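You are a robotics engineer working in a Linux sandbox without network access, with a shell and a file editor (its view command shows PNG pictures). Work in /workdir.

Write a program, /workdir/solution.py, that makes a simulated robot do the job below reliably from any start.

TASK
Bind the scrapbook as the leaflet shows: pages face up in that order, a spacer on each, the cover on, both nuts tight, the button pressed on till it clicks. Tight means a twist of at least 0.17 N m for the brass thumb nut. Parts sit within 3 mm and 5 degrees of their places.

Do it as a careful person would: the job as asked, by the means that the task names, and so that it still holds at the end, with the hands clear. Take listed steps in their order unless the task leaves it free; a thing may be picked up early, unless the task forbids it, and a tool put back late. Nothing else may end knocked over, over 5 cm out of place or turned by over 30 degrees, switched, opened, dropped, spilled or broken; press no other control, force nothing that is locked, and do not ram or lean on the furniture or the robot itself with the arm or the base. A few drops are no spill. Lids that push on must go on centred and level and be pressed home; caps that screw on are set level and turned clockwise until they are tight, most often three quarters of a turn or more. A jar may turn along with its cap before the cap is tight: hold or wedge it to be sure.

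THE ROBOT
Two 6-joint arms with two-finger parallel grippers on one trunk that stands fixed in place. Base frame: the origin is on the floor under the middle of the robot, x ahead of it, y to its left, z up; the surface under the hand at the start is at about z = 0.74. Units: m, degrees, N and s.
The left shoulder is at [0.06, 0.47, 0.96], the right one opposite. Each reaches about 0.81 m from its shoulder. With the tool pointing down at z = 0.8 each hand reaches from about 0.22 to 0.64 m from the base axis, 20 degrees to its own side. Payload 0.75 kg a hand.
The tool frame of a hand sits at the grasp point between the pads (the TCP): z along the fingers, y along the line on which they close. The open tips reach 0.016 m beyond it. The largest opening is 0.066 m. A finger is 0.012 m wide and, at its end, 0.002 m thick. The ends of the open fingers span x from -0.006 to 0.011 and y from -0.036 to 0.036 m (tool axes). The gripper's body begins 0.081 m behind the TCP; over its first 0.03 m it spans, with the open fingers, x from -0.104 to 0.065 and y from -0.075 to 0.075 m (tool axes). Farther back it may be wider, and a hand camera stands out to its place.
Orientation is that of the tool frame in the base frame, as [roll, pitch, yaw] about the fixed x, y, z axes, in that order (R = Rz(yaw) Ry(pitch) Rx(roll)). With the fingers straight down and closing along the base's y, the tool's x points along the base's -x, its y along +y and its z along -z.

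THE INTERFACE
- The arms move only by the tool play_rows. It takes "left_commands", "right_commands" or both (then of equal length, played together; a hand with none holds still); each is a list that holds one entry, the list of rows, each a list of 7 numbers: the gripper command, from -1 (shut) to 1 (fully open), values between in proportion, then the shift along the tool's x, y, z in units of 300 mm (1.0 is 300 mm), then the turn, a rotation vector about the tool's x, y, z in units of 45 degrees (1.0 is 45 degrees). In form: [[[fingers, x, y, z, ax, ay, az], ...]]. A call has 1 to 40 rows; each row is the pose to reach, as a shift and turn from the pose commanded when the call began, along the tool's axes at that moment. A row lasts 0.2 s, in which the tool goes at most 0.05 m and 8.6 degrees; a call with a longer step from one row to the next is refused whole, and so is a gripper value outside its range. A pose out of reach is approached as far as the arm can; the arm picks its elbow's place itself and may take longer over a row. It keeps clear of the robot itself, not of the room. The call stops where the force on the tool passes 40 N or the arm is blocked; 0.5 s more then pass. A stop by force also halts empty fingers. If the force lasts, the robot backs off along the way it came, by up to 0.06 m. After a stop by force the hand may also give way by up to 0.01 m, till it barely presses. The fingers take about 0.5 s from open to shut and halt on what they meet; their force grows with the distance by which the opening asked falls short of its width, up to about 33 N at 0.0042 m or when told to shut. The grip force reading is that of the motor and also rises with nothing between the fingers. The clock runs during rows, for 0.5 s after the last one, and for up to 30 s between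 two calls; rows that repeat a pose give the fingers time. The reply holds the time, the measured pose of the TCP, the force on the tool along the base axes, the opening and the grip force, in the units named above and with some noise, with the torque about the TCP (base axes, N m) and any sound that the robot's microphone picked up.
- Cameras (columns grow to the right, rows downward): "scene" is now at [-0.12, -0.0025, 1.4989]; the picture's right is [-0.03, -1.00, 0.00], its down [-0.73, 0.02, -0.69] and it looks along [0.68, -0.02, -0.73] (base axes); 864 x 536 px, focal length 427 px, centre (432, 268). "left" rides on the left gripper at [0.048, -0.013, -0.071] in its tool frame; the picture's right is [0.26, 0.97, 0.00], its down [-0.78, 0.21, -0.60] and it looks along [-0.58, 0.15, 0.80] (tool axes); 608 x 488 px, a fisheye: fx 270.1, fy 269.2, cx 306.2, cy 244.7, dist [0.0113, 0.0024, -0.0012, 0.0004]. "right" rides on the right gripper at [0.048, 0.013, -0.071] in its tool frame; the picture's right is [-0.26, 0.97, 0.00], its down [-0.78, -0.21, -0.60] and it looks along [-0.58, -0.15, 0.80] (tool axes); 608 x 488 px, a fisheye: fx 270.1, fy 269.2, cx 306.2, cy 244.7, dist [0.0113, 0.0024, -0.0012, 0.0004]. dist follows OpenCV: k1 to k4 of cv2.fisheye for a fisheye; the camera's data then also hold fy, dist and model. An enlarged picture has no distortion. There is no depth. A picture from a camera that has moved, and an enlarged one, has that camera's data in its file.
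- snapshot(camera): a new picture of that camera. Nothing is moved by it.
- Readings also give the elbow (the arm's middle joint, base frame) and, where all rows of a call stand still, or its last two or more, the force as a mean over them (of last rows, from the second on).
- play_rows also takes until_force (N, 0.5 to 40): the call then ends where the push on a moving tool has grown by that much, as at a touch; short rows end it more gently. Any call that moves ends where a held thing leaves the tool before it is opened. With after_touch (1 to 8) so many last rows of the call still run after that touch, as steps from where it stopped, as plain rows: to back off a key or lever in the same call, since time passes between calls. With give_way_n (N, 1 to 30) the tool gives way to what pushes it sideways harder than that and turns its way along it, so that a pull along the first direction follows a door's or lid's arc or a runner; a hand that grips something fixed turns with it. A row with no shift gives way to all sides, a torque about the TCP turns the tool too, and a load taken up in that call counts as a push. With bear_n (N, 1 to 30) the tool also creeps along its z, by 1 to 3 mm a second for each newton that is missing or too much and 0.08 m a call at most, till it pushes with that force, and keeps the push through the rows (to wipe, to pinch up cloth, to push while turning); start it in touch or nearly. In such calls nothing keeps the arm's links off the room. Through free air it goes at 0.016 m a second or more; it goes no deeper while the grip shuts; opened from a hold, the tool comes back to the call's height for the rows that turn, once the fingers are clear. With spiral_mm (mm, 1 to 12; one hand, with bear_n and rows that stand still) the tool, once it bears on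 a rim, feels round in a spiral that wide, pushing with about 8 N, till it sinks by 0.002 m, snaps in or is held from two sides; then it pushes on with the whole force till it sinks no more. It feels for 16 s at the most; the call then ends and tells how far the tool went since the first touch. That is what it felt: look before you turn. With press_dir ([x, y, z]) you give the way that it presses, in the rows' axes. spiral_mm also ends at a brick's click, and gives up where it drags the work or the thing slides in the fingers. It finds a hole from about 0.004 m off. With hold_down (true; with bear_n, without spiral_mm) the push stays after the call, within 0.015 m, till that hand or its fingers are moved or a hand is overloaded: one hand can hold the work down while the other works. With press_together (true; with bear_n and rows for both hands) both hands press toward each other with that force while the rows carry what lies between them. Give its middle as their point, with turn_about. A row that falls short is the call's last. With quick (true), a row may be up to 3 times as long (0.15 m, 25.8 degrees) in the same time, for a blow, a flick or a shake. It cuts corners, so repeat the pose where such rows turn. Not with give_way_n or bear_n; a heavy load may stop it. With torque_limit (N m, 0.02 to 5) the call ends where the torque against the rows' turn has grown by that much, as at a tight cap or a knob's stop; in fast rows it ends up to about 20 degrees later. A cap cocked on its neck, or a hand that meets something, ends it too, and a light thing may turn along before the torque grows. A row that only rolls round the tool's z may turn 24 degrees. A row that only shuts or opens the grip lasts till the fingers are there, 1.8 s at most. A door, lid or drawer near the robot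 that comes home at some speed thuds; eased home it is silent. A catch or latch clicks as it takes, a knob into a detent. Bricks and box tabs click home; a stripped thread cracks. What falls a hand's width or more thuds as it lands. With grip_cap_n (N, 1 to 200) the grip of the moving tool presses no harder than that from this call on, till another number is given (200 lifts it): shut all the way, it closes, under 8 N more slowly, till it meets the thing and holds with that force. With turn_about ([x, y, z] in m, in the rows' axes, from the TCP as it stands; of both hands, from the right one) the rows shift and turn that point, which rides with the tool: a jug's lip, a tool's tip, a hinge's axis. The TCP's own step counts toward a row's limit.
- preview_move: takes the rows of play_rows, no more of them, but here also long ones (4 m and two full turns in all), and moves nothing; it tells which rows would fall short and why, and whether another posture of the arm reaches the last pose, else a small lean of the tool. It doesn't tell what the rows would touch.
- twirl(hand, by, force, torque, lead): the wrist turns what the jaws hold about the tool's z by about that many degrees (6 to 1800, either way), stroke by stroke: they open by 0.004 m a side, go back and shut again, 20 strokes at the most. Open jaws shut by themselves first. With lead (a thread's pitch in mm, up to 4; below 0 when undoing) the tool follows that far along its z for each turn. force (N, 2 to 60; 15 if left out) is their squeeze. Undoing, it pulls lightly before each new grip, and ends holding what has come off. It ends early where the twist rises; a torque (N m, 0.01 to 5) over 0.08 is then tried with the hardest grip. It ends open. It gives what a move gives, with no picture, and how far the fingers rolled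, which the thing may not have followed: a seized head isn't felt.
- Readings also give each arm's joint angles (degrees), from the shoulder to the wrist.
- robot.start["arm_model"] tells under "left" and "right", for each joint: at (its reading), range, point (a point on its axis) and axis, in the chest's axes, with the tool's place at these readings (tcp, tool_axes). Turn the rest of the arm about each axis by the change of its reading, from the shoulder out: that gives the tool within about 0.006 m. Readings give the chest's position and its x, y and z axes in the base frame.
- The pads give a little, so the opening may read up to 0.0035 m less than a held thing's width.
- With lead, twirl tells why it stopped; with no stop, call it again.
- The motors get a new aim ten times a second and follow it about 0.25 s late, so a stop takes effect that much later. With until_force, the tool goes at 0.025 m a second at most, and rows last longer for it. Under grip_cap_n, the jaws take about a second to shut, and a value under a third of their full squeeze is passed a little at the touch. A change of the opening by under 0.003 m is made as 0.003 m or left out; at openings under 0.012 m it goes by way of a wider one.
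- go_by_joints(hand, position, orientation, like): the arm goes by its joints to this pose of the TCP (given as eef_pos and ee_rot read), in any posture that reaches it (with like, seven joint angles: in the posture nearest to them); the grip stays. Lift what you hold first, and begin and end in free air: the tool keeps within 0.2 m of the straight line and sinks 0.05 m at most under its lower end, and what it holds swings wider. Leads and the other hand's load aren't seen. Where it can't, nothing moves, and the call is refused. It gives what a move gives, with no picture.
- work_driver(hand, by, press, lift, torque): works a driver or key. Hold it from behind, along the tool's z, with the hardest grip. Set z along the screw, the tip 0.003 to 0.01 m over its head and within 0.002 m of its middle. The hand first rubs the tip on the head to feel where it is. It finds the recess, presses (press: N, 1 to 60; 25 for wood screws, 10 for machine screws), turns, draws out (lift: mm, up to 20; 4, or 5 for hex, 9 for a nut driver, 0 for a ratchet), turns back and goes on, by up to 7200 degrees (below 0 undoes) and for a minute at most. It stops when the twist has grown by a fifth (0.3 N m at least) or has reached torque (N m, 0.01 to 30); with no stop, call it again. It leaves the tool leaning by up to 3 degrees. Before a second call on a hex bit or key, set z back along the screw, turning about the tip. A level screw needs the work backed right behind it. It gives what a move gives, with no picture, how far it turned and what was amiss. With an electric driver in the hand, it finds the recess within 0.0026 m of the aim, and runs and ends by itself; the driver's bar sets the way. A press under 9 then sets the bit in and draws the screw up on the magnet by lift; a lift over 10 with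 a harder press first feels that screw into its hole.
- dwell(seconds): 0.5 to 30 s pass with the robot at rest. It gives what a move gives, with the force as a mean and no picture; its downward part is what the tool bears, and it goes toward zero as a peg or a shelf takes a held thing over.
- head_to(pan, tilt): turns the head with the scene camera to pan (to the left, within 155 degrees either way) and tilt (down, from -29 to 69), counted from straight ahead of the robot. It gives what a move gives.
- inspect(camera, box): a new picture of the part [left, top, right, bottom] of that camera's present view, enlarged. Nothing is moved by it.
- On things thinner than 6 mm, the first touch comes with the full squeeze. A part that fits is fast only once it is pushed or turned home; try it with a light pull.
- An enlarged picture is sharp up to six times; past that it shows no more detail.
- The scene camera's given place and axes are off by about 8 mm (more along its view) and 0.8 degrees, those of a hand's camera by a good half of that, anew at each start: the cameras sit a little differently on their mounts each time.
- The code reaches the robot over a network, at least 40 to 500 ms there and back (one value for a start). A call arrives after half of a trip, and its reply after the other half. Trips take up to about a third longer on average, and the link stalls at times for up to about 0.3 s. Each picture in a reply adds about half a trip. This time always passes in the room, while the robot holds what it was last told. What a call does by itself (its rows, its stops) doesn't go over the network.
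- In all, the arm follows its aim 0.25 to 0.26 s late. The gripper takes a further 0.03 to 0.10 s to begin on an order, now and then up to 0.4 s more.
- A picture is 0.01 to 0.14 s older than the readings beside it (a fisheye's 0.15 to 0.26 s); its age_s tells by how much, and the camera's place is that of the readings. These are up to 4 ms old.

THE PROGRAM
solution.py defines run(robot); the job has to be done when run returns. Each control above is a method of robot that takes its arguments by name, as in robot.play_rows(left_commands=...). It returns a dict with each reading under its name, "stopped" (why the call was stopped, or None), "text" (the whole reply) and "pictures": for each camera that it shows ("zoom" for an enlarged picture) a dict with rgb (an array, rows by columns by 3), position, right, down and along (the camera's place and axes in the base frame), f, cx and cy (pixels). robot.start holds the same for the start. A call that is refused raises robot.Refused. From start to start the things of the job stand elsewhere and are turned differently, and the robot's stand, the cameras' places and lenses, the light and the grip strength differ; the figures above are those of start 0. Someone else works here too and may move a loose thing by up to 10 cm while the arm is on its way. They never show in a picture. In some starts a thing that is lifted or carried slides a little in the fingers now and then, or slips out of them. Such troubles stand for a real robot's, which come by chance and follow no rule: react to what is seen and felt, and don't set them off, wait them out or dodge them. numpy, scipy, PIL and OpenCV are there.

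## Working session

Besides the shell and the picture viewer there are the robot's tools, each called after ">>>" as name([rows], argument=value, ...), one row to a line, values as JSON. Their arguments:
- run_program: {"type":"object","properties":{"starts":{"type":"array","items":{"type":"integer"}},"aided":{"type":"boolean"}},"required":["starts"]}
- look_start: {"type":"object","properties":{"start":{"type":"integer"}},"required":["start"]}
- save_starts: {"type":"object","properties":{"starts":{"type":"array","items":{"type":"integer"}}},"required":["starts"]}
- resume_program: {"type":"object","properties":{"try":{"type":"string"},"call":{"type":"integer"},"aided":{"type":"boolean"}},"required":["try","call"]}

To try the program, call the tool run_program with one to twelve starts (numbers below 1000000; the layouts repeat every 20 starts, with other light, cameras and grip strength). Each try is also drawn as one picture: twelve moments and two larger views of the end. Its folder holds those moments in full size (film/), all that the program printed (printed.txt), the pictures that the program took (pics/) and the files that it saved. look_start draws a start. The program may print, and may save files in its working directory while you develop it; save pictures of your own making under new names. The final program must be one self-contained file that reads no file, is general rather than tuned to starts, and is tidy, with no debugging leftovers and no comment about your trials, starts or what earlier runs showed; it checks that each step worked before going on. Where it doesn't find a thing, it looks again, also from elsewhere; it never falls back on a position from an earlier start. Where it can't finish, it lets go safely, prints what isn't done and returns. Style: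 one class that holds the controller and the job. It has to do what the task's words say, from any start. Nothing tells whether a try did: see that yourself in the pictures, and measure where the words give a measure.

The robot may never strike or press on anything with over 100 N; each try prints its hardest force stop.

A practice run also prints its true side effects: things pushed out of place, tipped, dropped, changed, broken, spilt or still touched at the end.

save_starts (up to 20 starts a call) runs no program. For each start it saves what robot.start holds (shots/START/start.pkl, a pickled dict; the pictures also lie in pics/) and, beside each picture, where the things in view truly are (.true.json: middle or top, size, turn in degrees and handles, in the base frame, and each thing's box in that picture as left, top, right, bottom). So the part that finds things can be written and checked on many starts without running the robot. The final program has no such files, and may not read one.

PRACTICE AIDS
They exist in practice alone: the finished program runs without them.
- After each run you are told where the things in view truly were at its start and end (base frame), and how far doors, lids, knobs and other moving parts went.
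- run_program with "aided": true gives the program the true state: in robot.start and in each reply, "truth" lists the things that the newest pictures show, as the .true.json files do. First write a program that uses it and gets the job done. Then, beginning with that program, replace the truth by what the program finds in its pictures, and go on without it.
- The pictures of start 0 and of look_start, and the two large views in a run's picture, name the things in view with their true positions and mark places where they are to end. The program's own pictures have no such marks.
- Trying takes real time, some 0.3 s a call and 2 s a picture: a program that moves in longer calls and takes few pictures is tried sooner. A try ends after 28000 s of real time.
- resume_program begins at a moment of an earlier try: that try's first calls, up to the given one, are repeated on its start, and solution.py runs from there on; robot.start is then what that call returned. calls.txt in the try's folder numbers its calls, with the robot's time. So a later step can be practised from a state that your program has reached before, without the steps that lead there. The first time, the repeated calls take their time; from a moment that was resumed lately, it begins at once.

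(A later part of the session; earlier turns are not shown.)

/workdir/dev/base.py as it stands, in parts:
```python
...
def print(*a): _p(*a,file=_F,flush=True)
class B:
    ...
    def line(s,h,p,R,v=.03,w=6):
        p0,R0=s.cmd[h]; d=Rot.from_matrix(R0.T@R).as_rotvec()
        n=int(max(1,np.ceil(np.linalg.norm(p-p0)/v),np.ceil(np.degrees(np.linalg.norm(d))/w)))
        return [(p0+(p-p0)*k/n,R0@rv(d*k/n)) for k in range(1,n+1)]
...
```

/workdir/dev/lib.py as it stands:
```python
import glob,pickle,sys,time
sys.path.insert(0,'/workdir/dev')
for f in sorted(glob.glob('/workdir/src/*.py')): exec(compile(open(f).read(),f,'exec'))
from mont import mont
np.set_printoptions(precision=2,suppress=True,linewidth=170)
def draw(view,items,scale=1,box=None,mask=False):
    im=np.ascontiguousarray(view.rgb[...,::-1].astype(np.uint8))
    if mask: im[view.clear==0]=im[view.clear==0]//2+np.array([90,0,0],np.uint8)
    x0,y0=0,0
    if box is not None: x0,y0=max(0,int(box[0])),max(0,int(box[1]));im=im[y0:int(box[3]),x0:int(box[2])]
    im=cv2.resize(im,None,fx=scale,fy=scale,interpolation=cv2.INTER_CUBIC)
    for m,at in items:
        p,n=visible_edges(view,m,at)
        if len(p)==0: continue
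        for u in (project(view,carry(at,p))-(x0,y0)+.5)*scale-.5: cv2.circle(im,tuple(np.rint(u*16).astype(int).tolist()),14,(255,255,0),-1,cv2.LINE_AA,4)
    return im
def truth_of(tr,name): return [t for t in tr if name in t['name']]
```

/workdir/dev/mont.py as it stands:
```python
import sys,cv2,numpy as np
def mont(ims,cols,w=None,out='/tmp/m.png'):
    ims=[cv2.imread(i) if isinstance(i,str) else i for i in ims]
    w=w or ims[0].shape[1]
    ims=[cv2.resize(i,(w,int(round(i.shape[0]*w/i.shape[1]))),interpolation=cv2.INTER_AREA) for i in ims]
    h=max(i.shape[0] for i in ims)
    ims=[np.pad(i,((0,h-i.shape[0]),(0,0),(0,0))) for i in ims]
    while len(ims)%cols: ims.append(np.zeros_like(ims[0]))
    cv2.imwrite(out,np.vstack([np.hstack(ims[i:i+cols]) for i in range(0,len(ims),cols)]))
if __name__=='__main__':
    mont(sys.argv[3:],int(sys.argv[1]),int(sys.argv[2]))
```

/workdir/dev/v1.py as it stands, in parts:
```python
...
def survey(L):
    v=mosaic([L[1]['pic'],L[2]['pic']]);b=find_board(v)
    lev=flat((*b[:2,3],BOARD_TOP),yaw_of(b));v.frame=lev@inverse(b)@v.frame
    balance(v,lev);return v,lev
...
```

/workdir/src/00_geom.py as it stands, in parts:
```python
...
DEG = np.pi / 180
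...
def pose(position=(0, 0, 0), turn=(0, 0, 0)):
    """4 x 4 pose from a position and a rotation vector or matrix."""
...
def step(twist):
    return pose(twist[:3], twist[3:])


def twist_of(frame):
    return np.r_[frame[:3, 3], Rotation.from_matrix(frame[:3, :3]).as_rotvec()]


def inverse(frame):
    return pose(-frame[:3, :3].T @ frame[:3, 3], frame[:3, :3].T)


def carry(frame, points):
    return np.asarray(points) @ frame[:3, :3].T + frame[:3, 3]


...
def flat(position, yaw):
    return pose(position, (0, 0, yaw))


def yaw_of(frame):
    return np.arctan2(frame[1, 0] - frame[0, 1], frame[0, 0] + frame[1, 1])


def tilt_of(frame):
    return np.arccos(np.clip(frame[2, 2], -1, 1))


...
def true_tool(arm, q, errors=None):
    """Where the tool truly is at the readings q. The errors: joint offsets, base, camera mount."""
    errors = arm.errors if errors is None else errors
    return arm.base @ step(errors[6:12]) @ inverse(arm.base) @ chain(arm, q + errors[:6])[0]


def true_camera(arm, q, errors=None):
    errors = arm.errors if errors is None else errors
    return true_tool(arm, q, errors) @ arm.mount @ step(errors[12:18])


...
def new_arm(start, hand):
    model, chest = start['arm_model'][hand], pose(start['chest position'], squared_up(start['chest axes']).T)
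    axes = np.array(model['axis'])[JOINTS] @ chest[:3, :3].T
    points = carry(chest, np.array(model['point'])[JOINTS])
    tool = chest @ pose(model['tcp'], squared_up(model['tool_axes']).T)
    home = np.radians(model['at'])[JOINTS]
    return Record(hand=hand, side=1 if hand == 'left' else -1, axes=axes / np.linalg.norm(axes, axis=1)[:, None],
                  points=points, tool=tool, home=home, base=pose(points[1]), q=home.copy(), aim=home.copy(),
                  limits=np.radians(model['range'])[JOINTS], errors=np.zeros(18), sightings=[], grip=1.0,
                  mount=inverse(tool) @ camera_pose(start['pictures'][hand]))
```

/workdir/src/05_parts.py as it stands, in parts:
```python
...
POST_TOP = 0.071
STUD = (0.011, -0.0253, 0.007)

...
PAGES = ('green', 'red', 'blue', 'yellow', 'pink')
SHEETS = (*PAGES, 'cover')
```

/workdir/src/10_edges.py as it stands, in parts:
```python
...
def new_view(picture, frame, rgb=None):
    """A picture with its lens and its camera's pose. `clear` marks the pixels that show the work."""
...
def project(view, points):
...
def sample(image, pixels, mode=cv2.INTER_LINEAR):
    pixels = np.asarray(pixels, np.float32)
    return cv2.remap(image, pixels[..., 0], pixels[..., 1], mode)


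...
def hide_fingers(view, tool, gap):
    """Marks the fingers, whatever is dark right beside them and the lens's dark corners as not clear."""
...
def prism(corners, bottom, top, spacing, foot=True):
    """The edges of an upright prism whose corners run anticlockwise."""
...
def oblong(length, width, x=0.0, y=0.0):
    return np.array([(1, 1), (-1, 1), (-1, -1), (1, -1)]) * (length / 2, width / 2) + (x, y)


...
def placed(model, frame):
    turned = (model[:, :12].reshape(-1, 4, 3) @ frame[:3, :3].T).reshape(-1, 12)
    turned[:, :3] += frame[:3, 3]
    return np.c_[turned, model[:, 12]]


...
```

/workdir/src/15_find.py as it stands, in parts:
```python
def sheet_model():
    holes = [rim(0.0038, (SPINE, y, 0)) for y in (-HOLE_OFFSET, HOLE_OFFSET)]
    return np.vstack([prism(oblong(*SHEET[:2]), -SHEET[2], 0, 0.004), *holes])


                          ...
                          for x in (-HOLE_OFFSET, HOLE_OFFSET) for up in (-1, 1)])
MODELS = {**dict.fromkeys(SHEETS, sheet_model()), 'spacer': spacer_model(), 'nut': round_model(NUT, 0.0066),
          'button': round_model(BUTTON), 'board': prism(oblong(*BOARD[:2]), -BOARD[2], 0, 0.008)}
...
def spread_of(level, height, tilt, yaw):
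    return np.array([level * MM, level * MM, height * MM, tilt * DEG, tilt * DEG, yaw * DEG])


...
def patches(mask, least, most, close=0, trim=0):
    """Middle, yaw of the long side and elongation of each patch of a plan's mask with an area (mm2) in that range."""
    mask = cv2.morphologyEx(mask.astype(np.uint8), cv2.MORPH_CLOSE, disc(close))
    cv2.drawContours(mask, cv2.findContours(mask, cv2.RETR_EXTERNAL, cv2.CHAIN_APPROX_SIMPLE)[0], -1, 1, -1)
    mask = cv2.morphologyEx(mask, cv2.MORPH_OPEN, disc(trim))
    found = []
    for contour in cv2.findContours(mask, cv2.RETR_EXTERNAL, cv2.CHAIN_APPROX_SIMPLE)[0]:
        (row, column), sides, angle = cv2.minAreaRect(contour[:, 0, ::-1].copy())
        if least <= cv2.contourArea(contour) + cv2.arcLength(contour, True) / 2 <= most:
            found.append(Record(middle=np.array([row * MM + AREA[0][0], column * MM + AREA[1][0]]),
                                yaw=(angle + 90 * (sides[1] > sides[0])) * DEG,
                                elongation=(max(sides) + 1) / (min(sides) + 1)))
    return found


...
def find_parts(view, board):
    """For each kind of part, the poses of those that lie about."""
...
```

View /tmp/m.png

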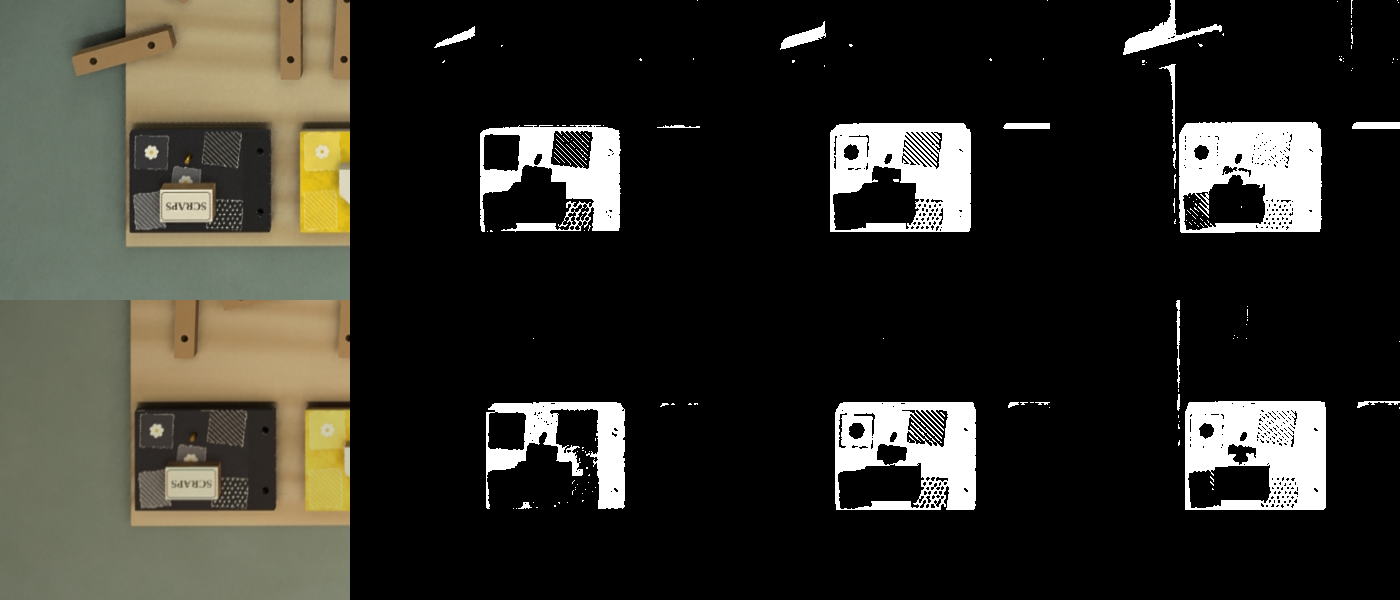

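```bash
cd /workdir && python3 - <<'E'
p='src/15_find.py';s=open(p).read()
s=s.replace('''    cv2.drawContours(mask, cv2.findContours(mask, cv2.RETR_EXTERNAL, cv2.CHAIN_APPROX_SIMPLE)[0], -1, 1, -1)
''','''    outlines = cv2.findContours(mask, cv2.RETR_LIST, cv2.CHAIN_APPROX_SIMPLE)[0]
    mask[:] = 0
    for outline in outlines:
        if least / 2 - 8 < -cv2.contourArea(outline, oriented=True) + 1 < 2 * most:
            cv2.drawContours(mask, [outline], 0, 1, -1)
''')
s=s.replace("MODELS = {**dict.fromkeys(SHEETS, sheet_model()), 'spacer'","MODELS = {**dict.fromkeys(PAGES, sheet_model()),\n          'cover': np.vstack([sheet_model(), prism(oblong(*LABEL), 0, RELIEF, 0.003)]), 'spacer'")
open(p,'w').write(s)
p='src/05_parts.py';s=open(p).read()
s=s.replace("STUD = (","RELIEF = 0.0075\nLABEL = (0.052, 0.032, 0.011, 0.0155)\nSTUD = (")
open(p,'w').write(s)
E
cat > src/20_calib.py <<'E'


# ---------------------------------------------------------------- calibration of an arm and its camera

ERROR_SPREAD = np.r_[np.full(6, 2.0 * DEG), np.full(3, 0.012), np.full(3, 1.0 * DEG), np.full(3, 0.003),
                     np.full(3, 0.6 * DEG)]
MARK_SPREAD = spread_of(0.7, 0.2, 0.1, 0.2)
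UNMODELLED = spread_of(0.3, 0.3, 0.1, 0.1)


def root_of(matrix):
    values, vectors = np.linalg.eigh(matrix)
    return vectors * np.sqrt(np.maximum(values, 0))


def doubt(arm, q, at):
    """Twists by which a thing at that pose may seem off in the arm's picture, as far as the arm is calibrated."""
    camera = true_camera(arm, q)
    slopes = np.array([twist_of(inverse(at) @ camera @ inverse(true_camera(arm, q, arm.errors + 1e-5 * unit)) @ at)
                       for unit in np.eye(len(arm.errors))]).T / 1e-5
    return root_of(slopes @ arm.covariance @ slopes.T + np.diag(spread_of(1.5, 1.5, 0.3, 0.3) ** 2))


def sightings_in(view, arm, marks):
    """How the sheets (marks: their poses by name) lie before the hand's camera."""
    middle = view.frame @ pose((0, 0, 0.15))
    model = np.vstack([placed(MODELS[name], inverse(middle) @ at) for name, at in marks.items()])
    whole = fit(view, model, middle, doubt(arm, arm.q, middle), tries=150)
    sightings = []
    for name, at in marks.items():
        found = fit(view, MODELS[name], whole.at @ inverse(middle) @ at, spread_of(1.5, 1.5, 1, 1), tries=10)
        if found.share > 0.7 and found.count > 45:
            covariance = np.linalg.inv(found.information + np.eye(6)) + np.diag(UNMODELLED ** 2)
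            sightings.append(Record(q=arm.q.copy(), name=name, seen=inverse(view.frame) @ found.at,
                                    weight=root_of(np.linalg.inv(covariance)).T))
    return sightings


def calibrate(arm, marks):
    """Fits the arm's errors to its sightings; gives the typical miss that is left, in deviations."""
    names = sorted({sighting.name for sighting in arm.sightings})
    count = len(ERROR_SPREAD)

    def misses(state):
        places = {name: marks[name] @ step(MARK_SPREAD * shift)
                  for name, shift in zip(names, state[count:].reshape(-1, 6))}
        cameras = {tuple(s.q): s.q for s in arm.sightings}
        cameras = {key: true_camera(arm, q, state[:count] * ERROR_SPREAD) for key, q in cameras.items()}
        rows = np.array([s.weight @ twist_of(inverse(cameras[tuple(s.q)] @ s.seen) @ places[s.name])
                         for s in arm.sightings])
        rows /= (1 + (rows ** 2).sum(axis=1, keepdims=True) / 30) ** 0.25
        return np.r_[rows.ravel(), state]

    result = least_squares(misses, np.r_[arm.errors / ERROR_SPREAD, np.zeros(6 * len(names))], method='lm', ftol=1e-4)
    arm.errors = result.x[:count] * ERROR_SPREAD
    arm.covariance = np.linalg.inv(result.jac.T @ result.jac)[:count, :count] * np.outer(ERROR_SPREAD, ERROR_SPREAD)
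    return np.sqrt(np.mean(result.fun[:6 * len(arm.sightings)] ** 2))
E
python3 - <<'E'
p='/workdir/src/00_geom.py';s=open(p).read()
s=s.replace("errors=np.zeros(18), sightings=[], grip=1.0,","errors=np.zeros(18), sightings=[], grip=1.0,\n                  covariance=np.diag(ERROR_SPREAD ** 2),")
s=s.replace("    return np.r_[frame[:3, 3], Rotation.from_matrix(frame[:3, :3]).as_rotvec()]","""    skew = np.array([frame[2, 1] - frame[1, 2], frame[0, 2] - frame[2, 0], frame[1, 0] - frame[0, 1]]) / 2
    sine, cosine = np.linalg.norm(skew), (np.trace(frame[:3, :3]) - 1) / 2
    if cosine < 0:
        return np.r_[frame[:3, 3], Rotation.from_matrix(frame[:3, :3]).as_rotvec()]
    return np.r_[frame[:3, 3], skew * (np.arctan2(sine, cosine) / sine if sine > 1e-12 else 1)]""")
open(p,'w').write(s)
E
cat > dev/v3.py <<'E'
exec(open('dev/v1.py').read().split("if __name__")[0])
o=[]
for s in map(int,sys.argv[1:]):
    d=pickle.load(open(f'runs/014_start{s}/log.pkl','rb'));L=d['log'];v,lev=survey(L);P=find_parts(v,lev)
    marks={n:flat((*P[n][0][:2,3],.761),yaw_of(P[n][0])) for n in SHEETS}
    for h,idx in (('left',range(4,12)),('right',range(12,20))):
        arm=new_arm(d['start'],h);t0=time.time();ns=[]
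        for i in idx:
            arm.q=L[i]['q'];view=new_view(L[i]['pic'],true_camera(arm,arm.q));hide_fingers(view,true_tool(arm,arm.q),.066)
            S=sightings_in(view,arm,marks);arm.sightings+=S;ns.append(len(S))
            if arm.sightings: r=calibrate(arm,marks)
        e=arm.errors;sd=np.sqrt(np.diag(arm.covariance))
        print(s,h[0],ns,'rms %.2f'%r,'dq',e[:6]/DEG,'mount',e[12:15]*1e3,e[15:]/DEG,'sd',sd[12:15]*1e3,'t%.0f'%(time.time()-t0))
E
python3 dev/v3.py 40 43 44 45 47 49 52 55 57 58
```

```text
40 l [4, 4, 2, 4, 5, 4, 2, 3] rms 0.55 dq [ 0.83 -0.11 -0.39 -2.97  0.22 -0.19] mount [1.17 1.61 0.54] [0.57 0.08 0.03] sd [0.53 0.45 0.47] t3
40 r [1, 1, 2, 2, 4, 1, 4, 2] rms 1.31 dq [-0.47  0.6  -0.73  0.35 -1.4   3.74] mount [-4.04 -4.39  2.51] [-0.07 -0.22  0.42] sd [0.58 0.56 0.53] t2
43 l [4, 4, 4, 4, 5, 3, 3, 3] rms 0.50 dq [-0.12 -0.43  0.47 -0.31 -0.08 -0.57] mount [ 0.04 -2.15  3.91] [ 0.37 -0.3  -0.16] sd [0.53 0.4  0.39] t3
43 r [1, 0, 0, 1, 0, 0, 1, 0] rms 0.79 dq [1.44 1.65 0.01 0.07 1.06 0.27] mount [4.03 6.53 4.7 ] [ 0.55 -0.42 -0.46] sd [1.23 2.14 2.27] t1
44 l [2, 3, 0, 4, 0, 0, 2, 2] rms 1.64 dq [ 2.77 -0.44  2.56 -2.41  1.04 -0.74] mount [-4.13  2.99  3.72] [-0.29  0.46  0.6 ] sd [0.68 1.01 1.15] t3
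44 r [1, 2, 2, 2, 6, 1, 3, 3] rms 0.65 dq [-0.66 -0.19  0.06 -0.03  1.46 -2.34] mount [-1.98 -1.18  3.48] [-0.3   0.22 -0.01] sd [0.55 0.5  0.5 ] t2
45 l [4, 4, 2, 4, 5, 4, 2, 3] rms 0.46 dq [ 1.03 -0.18  0.2  -2.75 -0.26 -0.96] mount [-3.29  4.99  5.88] [ 0.18 -0.38 -0.04] sd [0.47 0.45 0.47] t3
45 r [2, 1, 2, 2, 6, 1, 1, 2] rms 0.96 dq [-0.7  -0.28  0.14  1.93  1.93 -0.41] mount [-1.71  5.42  1.78] [-0.33 -0.42 -0.29] sd [0.52 0.58 0.58] t2
47 l [3, 3, 4, 4, 6, 4, 4, 3] rms 0.50 dq [ 0.39 -0.34  0.54 -1.2  -2.49 -0.72] mount [ 2.67 -5.55  0.02] [-0.03  0.14  0.07] sd [0.57 0.37 0.37] t3
47 r [1, 2, 2, 2, 6, 1, 3, 3] rms 0.69 dq [-0.36 -0.45  0.5   1.03 -0.49 -1.12] mount [1.72 0.89 9.69] [ 0.27 -0.26 -0.4 ] sd [0.5  0.51 0.49] t2
49 l [3, 3, 4, 4, 6, 4, 3, 4] rms 0.57 dq [ 0.19 -0.01 -0.46 -0.49 -2.19  0.37] mount [ 5.78 -6.   -2.75] [ 0.23  0.2  -0.15] sd [0.58 0.38 0.36] t3
49 r [2, 2, 2, 1, 4, 2, 3, 2] rms 1.41 dq [-0.14 -0.16  1.02  1.    1.64  0.62] mount [-1.48  1.42 -3.55] [-0.14 -0.28 -0.07] sd [0.63 0.56 0.53] t2
52 l [4, 4, 2, 4, 4, 5, 2, 3] rms 0.45 dq [ 0.34 -0.11 -0.46 -0.23 -1.12 -0.42] mount [-0.67  0.56  4.3 ] [0.23 0.01 0.08] sd [0.51 0.46 0.47] t3
52 r [2, 1, 2, 2, 6, 1, 3, 2] rms 1.17 dq [ 0.56 -0.09 -0.09 -3.    1.25 -0.38] mount [ 1.98  1.01 -1.68] [ 0.12  0.1  -0.05] sd [0.57 0.54 0.52] t2
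55 l [0, 4, 2, 4, 5, 5, 2, 3] rms 0.40 dq [-0.42 -0.41  0.53  0.55  0.55 -3.04] mount [ 5.84 -1.47  4.35] [-0.26 -0.31 -0.14] sd [0.53 0.45 0.47] t3
55 r [1, 1, 2, 2, 4, 1, 3, 3] rms 0.83 dq [-0.07 -0.18 -0.13  1.    0.28 -2.22] mount [ 3.01  2.4  -6.55] [-0.37  0.21 -0.23] sd [0.58 0.52 0.48] t2
57 l [4, 4, 4, 4, 5, 4, 3, 3] rms 0.40 dq [-0.78  0.25 -0.32  1.51 -1.35 -0.85] mount [ 4.63 -4.3  -1.85] [-0.35  0.07 -0.05] sd [0.57 0.39 0.38] t3
57 r [1, 1, 2, 2, 6, 1, 3, 3] rms 0.80 dq [ 0.56  0.18  0.32 -0.9  -0.58 -1.53] mount [ 3.59  2.97 -5.1 ] [ 0.08 -0.13 -0.42] sd [0.56 0.53 0.49] t2
58 l [4, 4, 3, 4, 5, 5, 2, 4] rms 0.46 dq [-0.68 -0.28 -0.1   2.28  0.04  1.74] mount [-1.89 -0.85 -9.72] [-0.4   0.18  0.02] sd [0.59 0.4  0.4 ] t3
58 r [2, 1, 2, 2, 4, 2, 2, 2] rms 0.98 dq [-0.3   0.79 -0.63  1.02 -0.02 -0.48] mount [-3.37 -1.06 -7.36] [0.44 0.03 0.11] sd [0.6  0.58 0.57] t2
```

```bash
cd /workdir && python3 - <<'E'
p='src/20_calib.py';s=open(p).read()
old=s[s.index("def sightings_in"):s.index("def calibrate")]
new='''def plain(view):
    """The view without fine patterns and weak edges, for a wide search."""
    rgb = cv2.medianBlur(view.rgb.astype(np.uint8), 11).astype(np.float32)
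    return Record(**{**vars(view), 'colour': 0.35 * cv2.GaussianBlur(rgb, (0, 0), 1.0) @ CONTRAST})


def sightings_in(view, arm, marks):
    """How the marks (kind and pose of things at rest) lie before the hand's camera."""
    middle = view.frame @ pose((0, 0, 0.15))
    model = np.vstack([placed(MODELS[kind][MODELS[kind][:, 11] > 0], inverse(middle) @ at) for kind, at in marks])
    whole = fit(plain(view), model, middle, doubt(arm, arm.q, middle), tries=300)
    sightings = []
    for index, (kind, at) in enumerate(marks):
        found = fit(view, MODELS[kind], whole.at @ inverse(middle) @ at, spread_of(1.5, 1.5, 1, 1), tries=10)
        if kind != 'board' and found.share > 0.7 and found.count > 50:
            covariance = np.linalg.inv(found.information + np.eye(6)) + np.diag(UNMODELLED ** 2)
            sightings.append(Record(q=arm.q.copy(), mark=index, seen=inverse(view.frame) @ found.at,
                                    weight=root_of(np.linalg.inv(covariance)).T))
    return sightings


'''
s=s.replace(old,new)
s=s.replace("names = sorted({sighting.name for sighting in arm.sightings})","used = sorted({sighting.mark for sighting in arm.sightings})")
s=s.replace("""{name: marks[name] @ step(MARK_SPREAD * shift)
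                  for name, shift in zip(names, state""","""{index: marks[index][1] @ step(MARK_SPREAD * shift)
                  for index, shift in zip(used, state""").replace("places[s.name]","places[s.mark]").replace("len(names)","len(used)")
open(p,'w').write(s)
p='dev/v3.py';s=open(p).read()
s=s.replace("marks={n:flat((*P[n][0][:2,3],.761),yaw_of(P[n][0])) for n in SHEETS}","marks=[(n,flat((*P[n][0][:2,3],.761),yaw_of(P[n][0]))) for n in SHEETS]+[('board',lev)]+[('spacer',flat((*a[:2,3],.755),yaw_of(a))) for a in P['spacer'] if tilt_of(a)<.06 and abs(a[2,3]-.755)<.002]")
s+='''        for i in idx:
            arm.q=L[i]['q'];view=new_view(L[i]['pic'],true_camera(arm,arm.q));hide_fingers(view,true_tool(arm,arm.q),.066)
            for n,at in marks[:6]:
                f=fit(view,sheet_model(),at,spread_of(1,1,.5,.5),10)
                if f.share>.75 and f.count>90:
                    o.append((s,h,i,n,view.rgb.astype(np.uint8),view.clear,view.frame,f.at))
pickle.dump((L[4]['pic'],o),open('/tmp/sheets.pkl','wb'))
'''
open(p,'w').write(s)
E
python3 dev/v3.py 40 43 44 45 47 49 52 55 57 58 | cut -c1-170
```

```text
40 l [4, 4, 2, 4, 5, 5, 5, 4] rms 0.46 dq [ 0.81 -0.26 -0.45 -3.01  0.31 -0.18] mount [1.21 1.82 0.35] [0.59 0.06 0.01] sd [0.52 0.4  0.4 ] t5
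40 r [5, 4, 2, 5, 6, 6, 4, 4] rms 0.59 dq [-0.29  0.05 -0.4   0.43 -1.37  3.82] mount [-4.13 -5.08  2.81] [-0.15 -0.24  0.43] sd [0.55 0.43 0.44] t6
43 l [4, 4, 4, 4, 9, 4, 6, 5] rms 0.45 dq [-0.12 -0.41  0.44 -0.31 -0.06 -0.58] mount [ 0.12 -2.12  3.8 ] [ 0.37 -0.3  -0.16] sd [0.52 0.35 0.35] t6
43 r [6, 4, 6, 7, 8, 6, 4, 6] rms 1.05 dq [-0.25 -0.04  0.11  1.26 -1.95 -3.36] mount [ 5.73  0.62 -2.59] [ 0.4   0.14 -0.52] sd [0.54 0.38 0.35] t8
44 l [3, 4, 4, 4, 11, 4, 6, 5] rms 0.54 dq [ 1.24 -0.76  0.46 -2.17  2.96 -2.75] mount [2.75 0.26 4.52] [-0.46 -0.01  0.18] sd [0.5  0.33 0.32] t6
44 r [5, 6, 5, 6, 9, 6, 5, 5] rms 0.52 dq [-0.67 -0.3   0.03 -0.03  1.46 -2.42] mount [-2.03 -1.08  3.16] [-0.3   0.23 -0.01] sd [0.52 0.33 0.33] t7
45 l [4, 4, 2, 4, 5, 4, 3, 4] rms 0.45 dq [ 1.03 -0.2   0.14 -2.77 -0.21 -0.97] mount [-3.27  5.09  5.71] [ 0.18 -0.39 -0.04] sd [0.47 0.41 0.43] t5
45 r [4, 4, 2, 4, 7, 4, 1, 3] rms 0.90 dq [-0.91 -0.05 -0.08  1.97  1.88 -0.64] mount [-1.8   5.26  1.62] [-0.33 -0.41 -0.3 ] sd [0.51 0.49 0.5 ] t5
47 l [3, 3, 4, 4, 9, 4, 9, 4] rms 0.44 dq [ 0.39 -0.34  0.54 -1.2  -2.5  -0.72] mount [ 2.71 -5.62  0.02] [-0.04  0.14  0.07] sd [0.56 0.34 0.34] t6
47 r [6, 6, 5, 7, 10, 6, 4, 4] rms 0.52 dq [-0.33 -0.46  0.44  1.   -0.45 -1.16] mount [1.47 0.96 9.49] [ 0.25 -0.25 -0.38] sd [0.46 0.33 0.33] t8
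49 l [3, 3, 4, 4, 8, 4, 7, 3] rms 0.54 dq [ 0.23 -0.13 -0.37 -0.47 -2.23  0.38] mount [ 5.81 -6.19 -2.65] [ 0.21  0.19 -0.15] sd [0.59 0.39 0.37] t5
49 r [7, 6, 5, 7, 8, 7, 3, 4] rms 0.71 dq [-0.13 -0.05  0.49  0.73  2.01  0.65] mount [-3.    0.54 -4.15] [-0.29 -0.17  0.07] sd [0.55 0.36 0.36] t8
52 l [4, 4, 2, 4, 5, 6, 6, 6] rms 0.44 dq [ 0.28 -0.08 -0.56 -0.25 -1.05 -0.44] mount [-0.65  0.73  3.95] [0.22 0.   0.08] sd [0.51 0.38 0.38] t5
52 r [5, 6, 3, 6, 8, 6, 3, 6] rms 0.63 dq [ 0.52 -0.2  -0.12 -2.97  1.27 -0.43] mount [ 2.05 -0.21 -1.27] [ 0.07  0.1  -0.06] sd [0.54 0.4  0.41] t6
55 l [4, 4, 2, 4, 7, 5, 5, 4] rms 0.39 dq [-0.41 -0.38  0.51  0.57  0.55 -3.04] mount [ 5.83 -1.39  4.29] [-0.25 -0.31 -0.14] sd [0.52 0.4  0.42] t5
55 r [5, 5, 2, 6, 6, 5, 3, 4] rms 0.59 dq [-0.11  0.06 -0.36  0.95  0.29 -2.27] mount [ 2.79  2.17 -6.68] [-0.39  0.23 -0.2 ] sd [0.56 0.46 0.46] t5
57 l [4, 4, 4, 4, 9, 5, 7, 5] rms 0.42 dq [-0.79  0.23 -0.31  1.52 -1.35 -0.85] mount [ 4.71 -4.29 -1.97] [-0.36  0.06 -0.06] sd [0.57 0.35 0.33] t5
57 r [5, 4, 5, 6, 9, 5, 5, 5] rms 0.61 dq [ 0.55  0.36  0.25 -0.9  -0.68 -1.64] mount [ 3.47  3.12 -5.23] [ 0.08 -0.1  -0.4 ] sd [0.53 0.35 0.33] t5
58 l [4, 4, 3, 4, 5, 5, 6, 5] rms 0.44 dq [-0.68 -0.27 -0.12  2.27  0.05  1.73] mount [-1.88 -0.83 -9.77] [-0.4   0.18  0.02] sd [0.59 0.38 0.38] t4
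58 r [6, 5, 2, 5, 7, 6, 2, 4] rms 0.61 dq [-0.33  0.72 -0.63  1.03  0.02 -0.51] mount [-3.73 -1.67 -7.15] [0.43 0.08 0.16] sd [0.58 0.48 0.49] t5
```

```bash
cd /workdir && cat > dev/v4.py <<'E'
exec(open('dev/lib.py').read())
pic,o=pickle.load(open('/tmp/sheets.pkl','rb'))
res=[]
for n in SHEETS:
    best=None
    for z in (.006,.007,.0075,.008,.009):
        u,w=np.meshgrid(np.arange(-.025,.05,.000125),np.arange(.0375,-.0375,-.000125));acc=np.zeros((*u.shape,3));cnt=np.zeros(u.shape)
        for s,h,i,nn,rgb,cl,fr,at in o:
            if nn!=n: continue
            v=new_view(pic,fr,rgb);px=project(v,carry(at,np.c_[u.ravel(),w.ravel(),np.full(u.size,z)])).reshape(*u.shape,2)
            m=sample(cl,px,cv2.INTER_NEAREST)>0;acc+=sample(rgb.astype(np.float32),px)*m[...,None];cnt+=m
        im=(acc/np.maximum(cnt,1)[...,None]).astype(np.float32);sh=(cv2.Laplacian(cv2.GaussianBlur(im,(0,0),3),-1)**2)[200:400,200:400].mean()
        if z==.0075: keep=im
        print(n,z,'%.3f'%(sh*100),end='; ')
    print()
    im=np.ascontiguousarray(keep[...,::-1].astype(np.uint8))
    for k in range(-20,50,10): cv2.line(im,((k+25)*8,0),((k+25)*8,600),(255,255,0) if k else (255,0,0),1)
    for k in range(-30,40,10): cv2.line(im,(0,300-k*8),(600,300-k*8),(255,255,0) if k else (255,0,0),1)
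    res.append(im)
mont(res,3,600)
E
rm -f /tmp/m.png; python3 dev/v4.py
```

```text
green 0.006 0.119; green 0.007 0.120; green 0.0075 0.113; green 0.008 0.103; green 0.009 0.078; 
red 0.006 0.290; red 0.007 0.364; red 0.0075 0.363; red 0.008 0.326; red 0.009 0.207; 
blue 0.006 6.218; blue 0.007 8.648; blue 0.0075 9.689; blue 0.008 10.296; blue 0.009 9.646; 
yellow 0.006 0.065; yellow 0.007 0.089; yellow 0.0075 0.099; yellow 0.008 0.107; yellow 0.009 0.115; 
pink 0.006 0.006; pink 0.007 0.006; pink 0.0075 0.007; pink 0.008 0.006; pink 0.009 0.007; 
cover 0.006 2.235; cover 0.007 2.427; cover 0.0075 2.472; cover 0.008 2.453; cover 0.009 2.302; 
```

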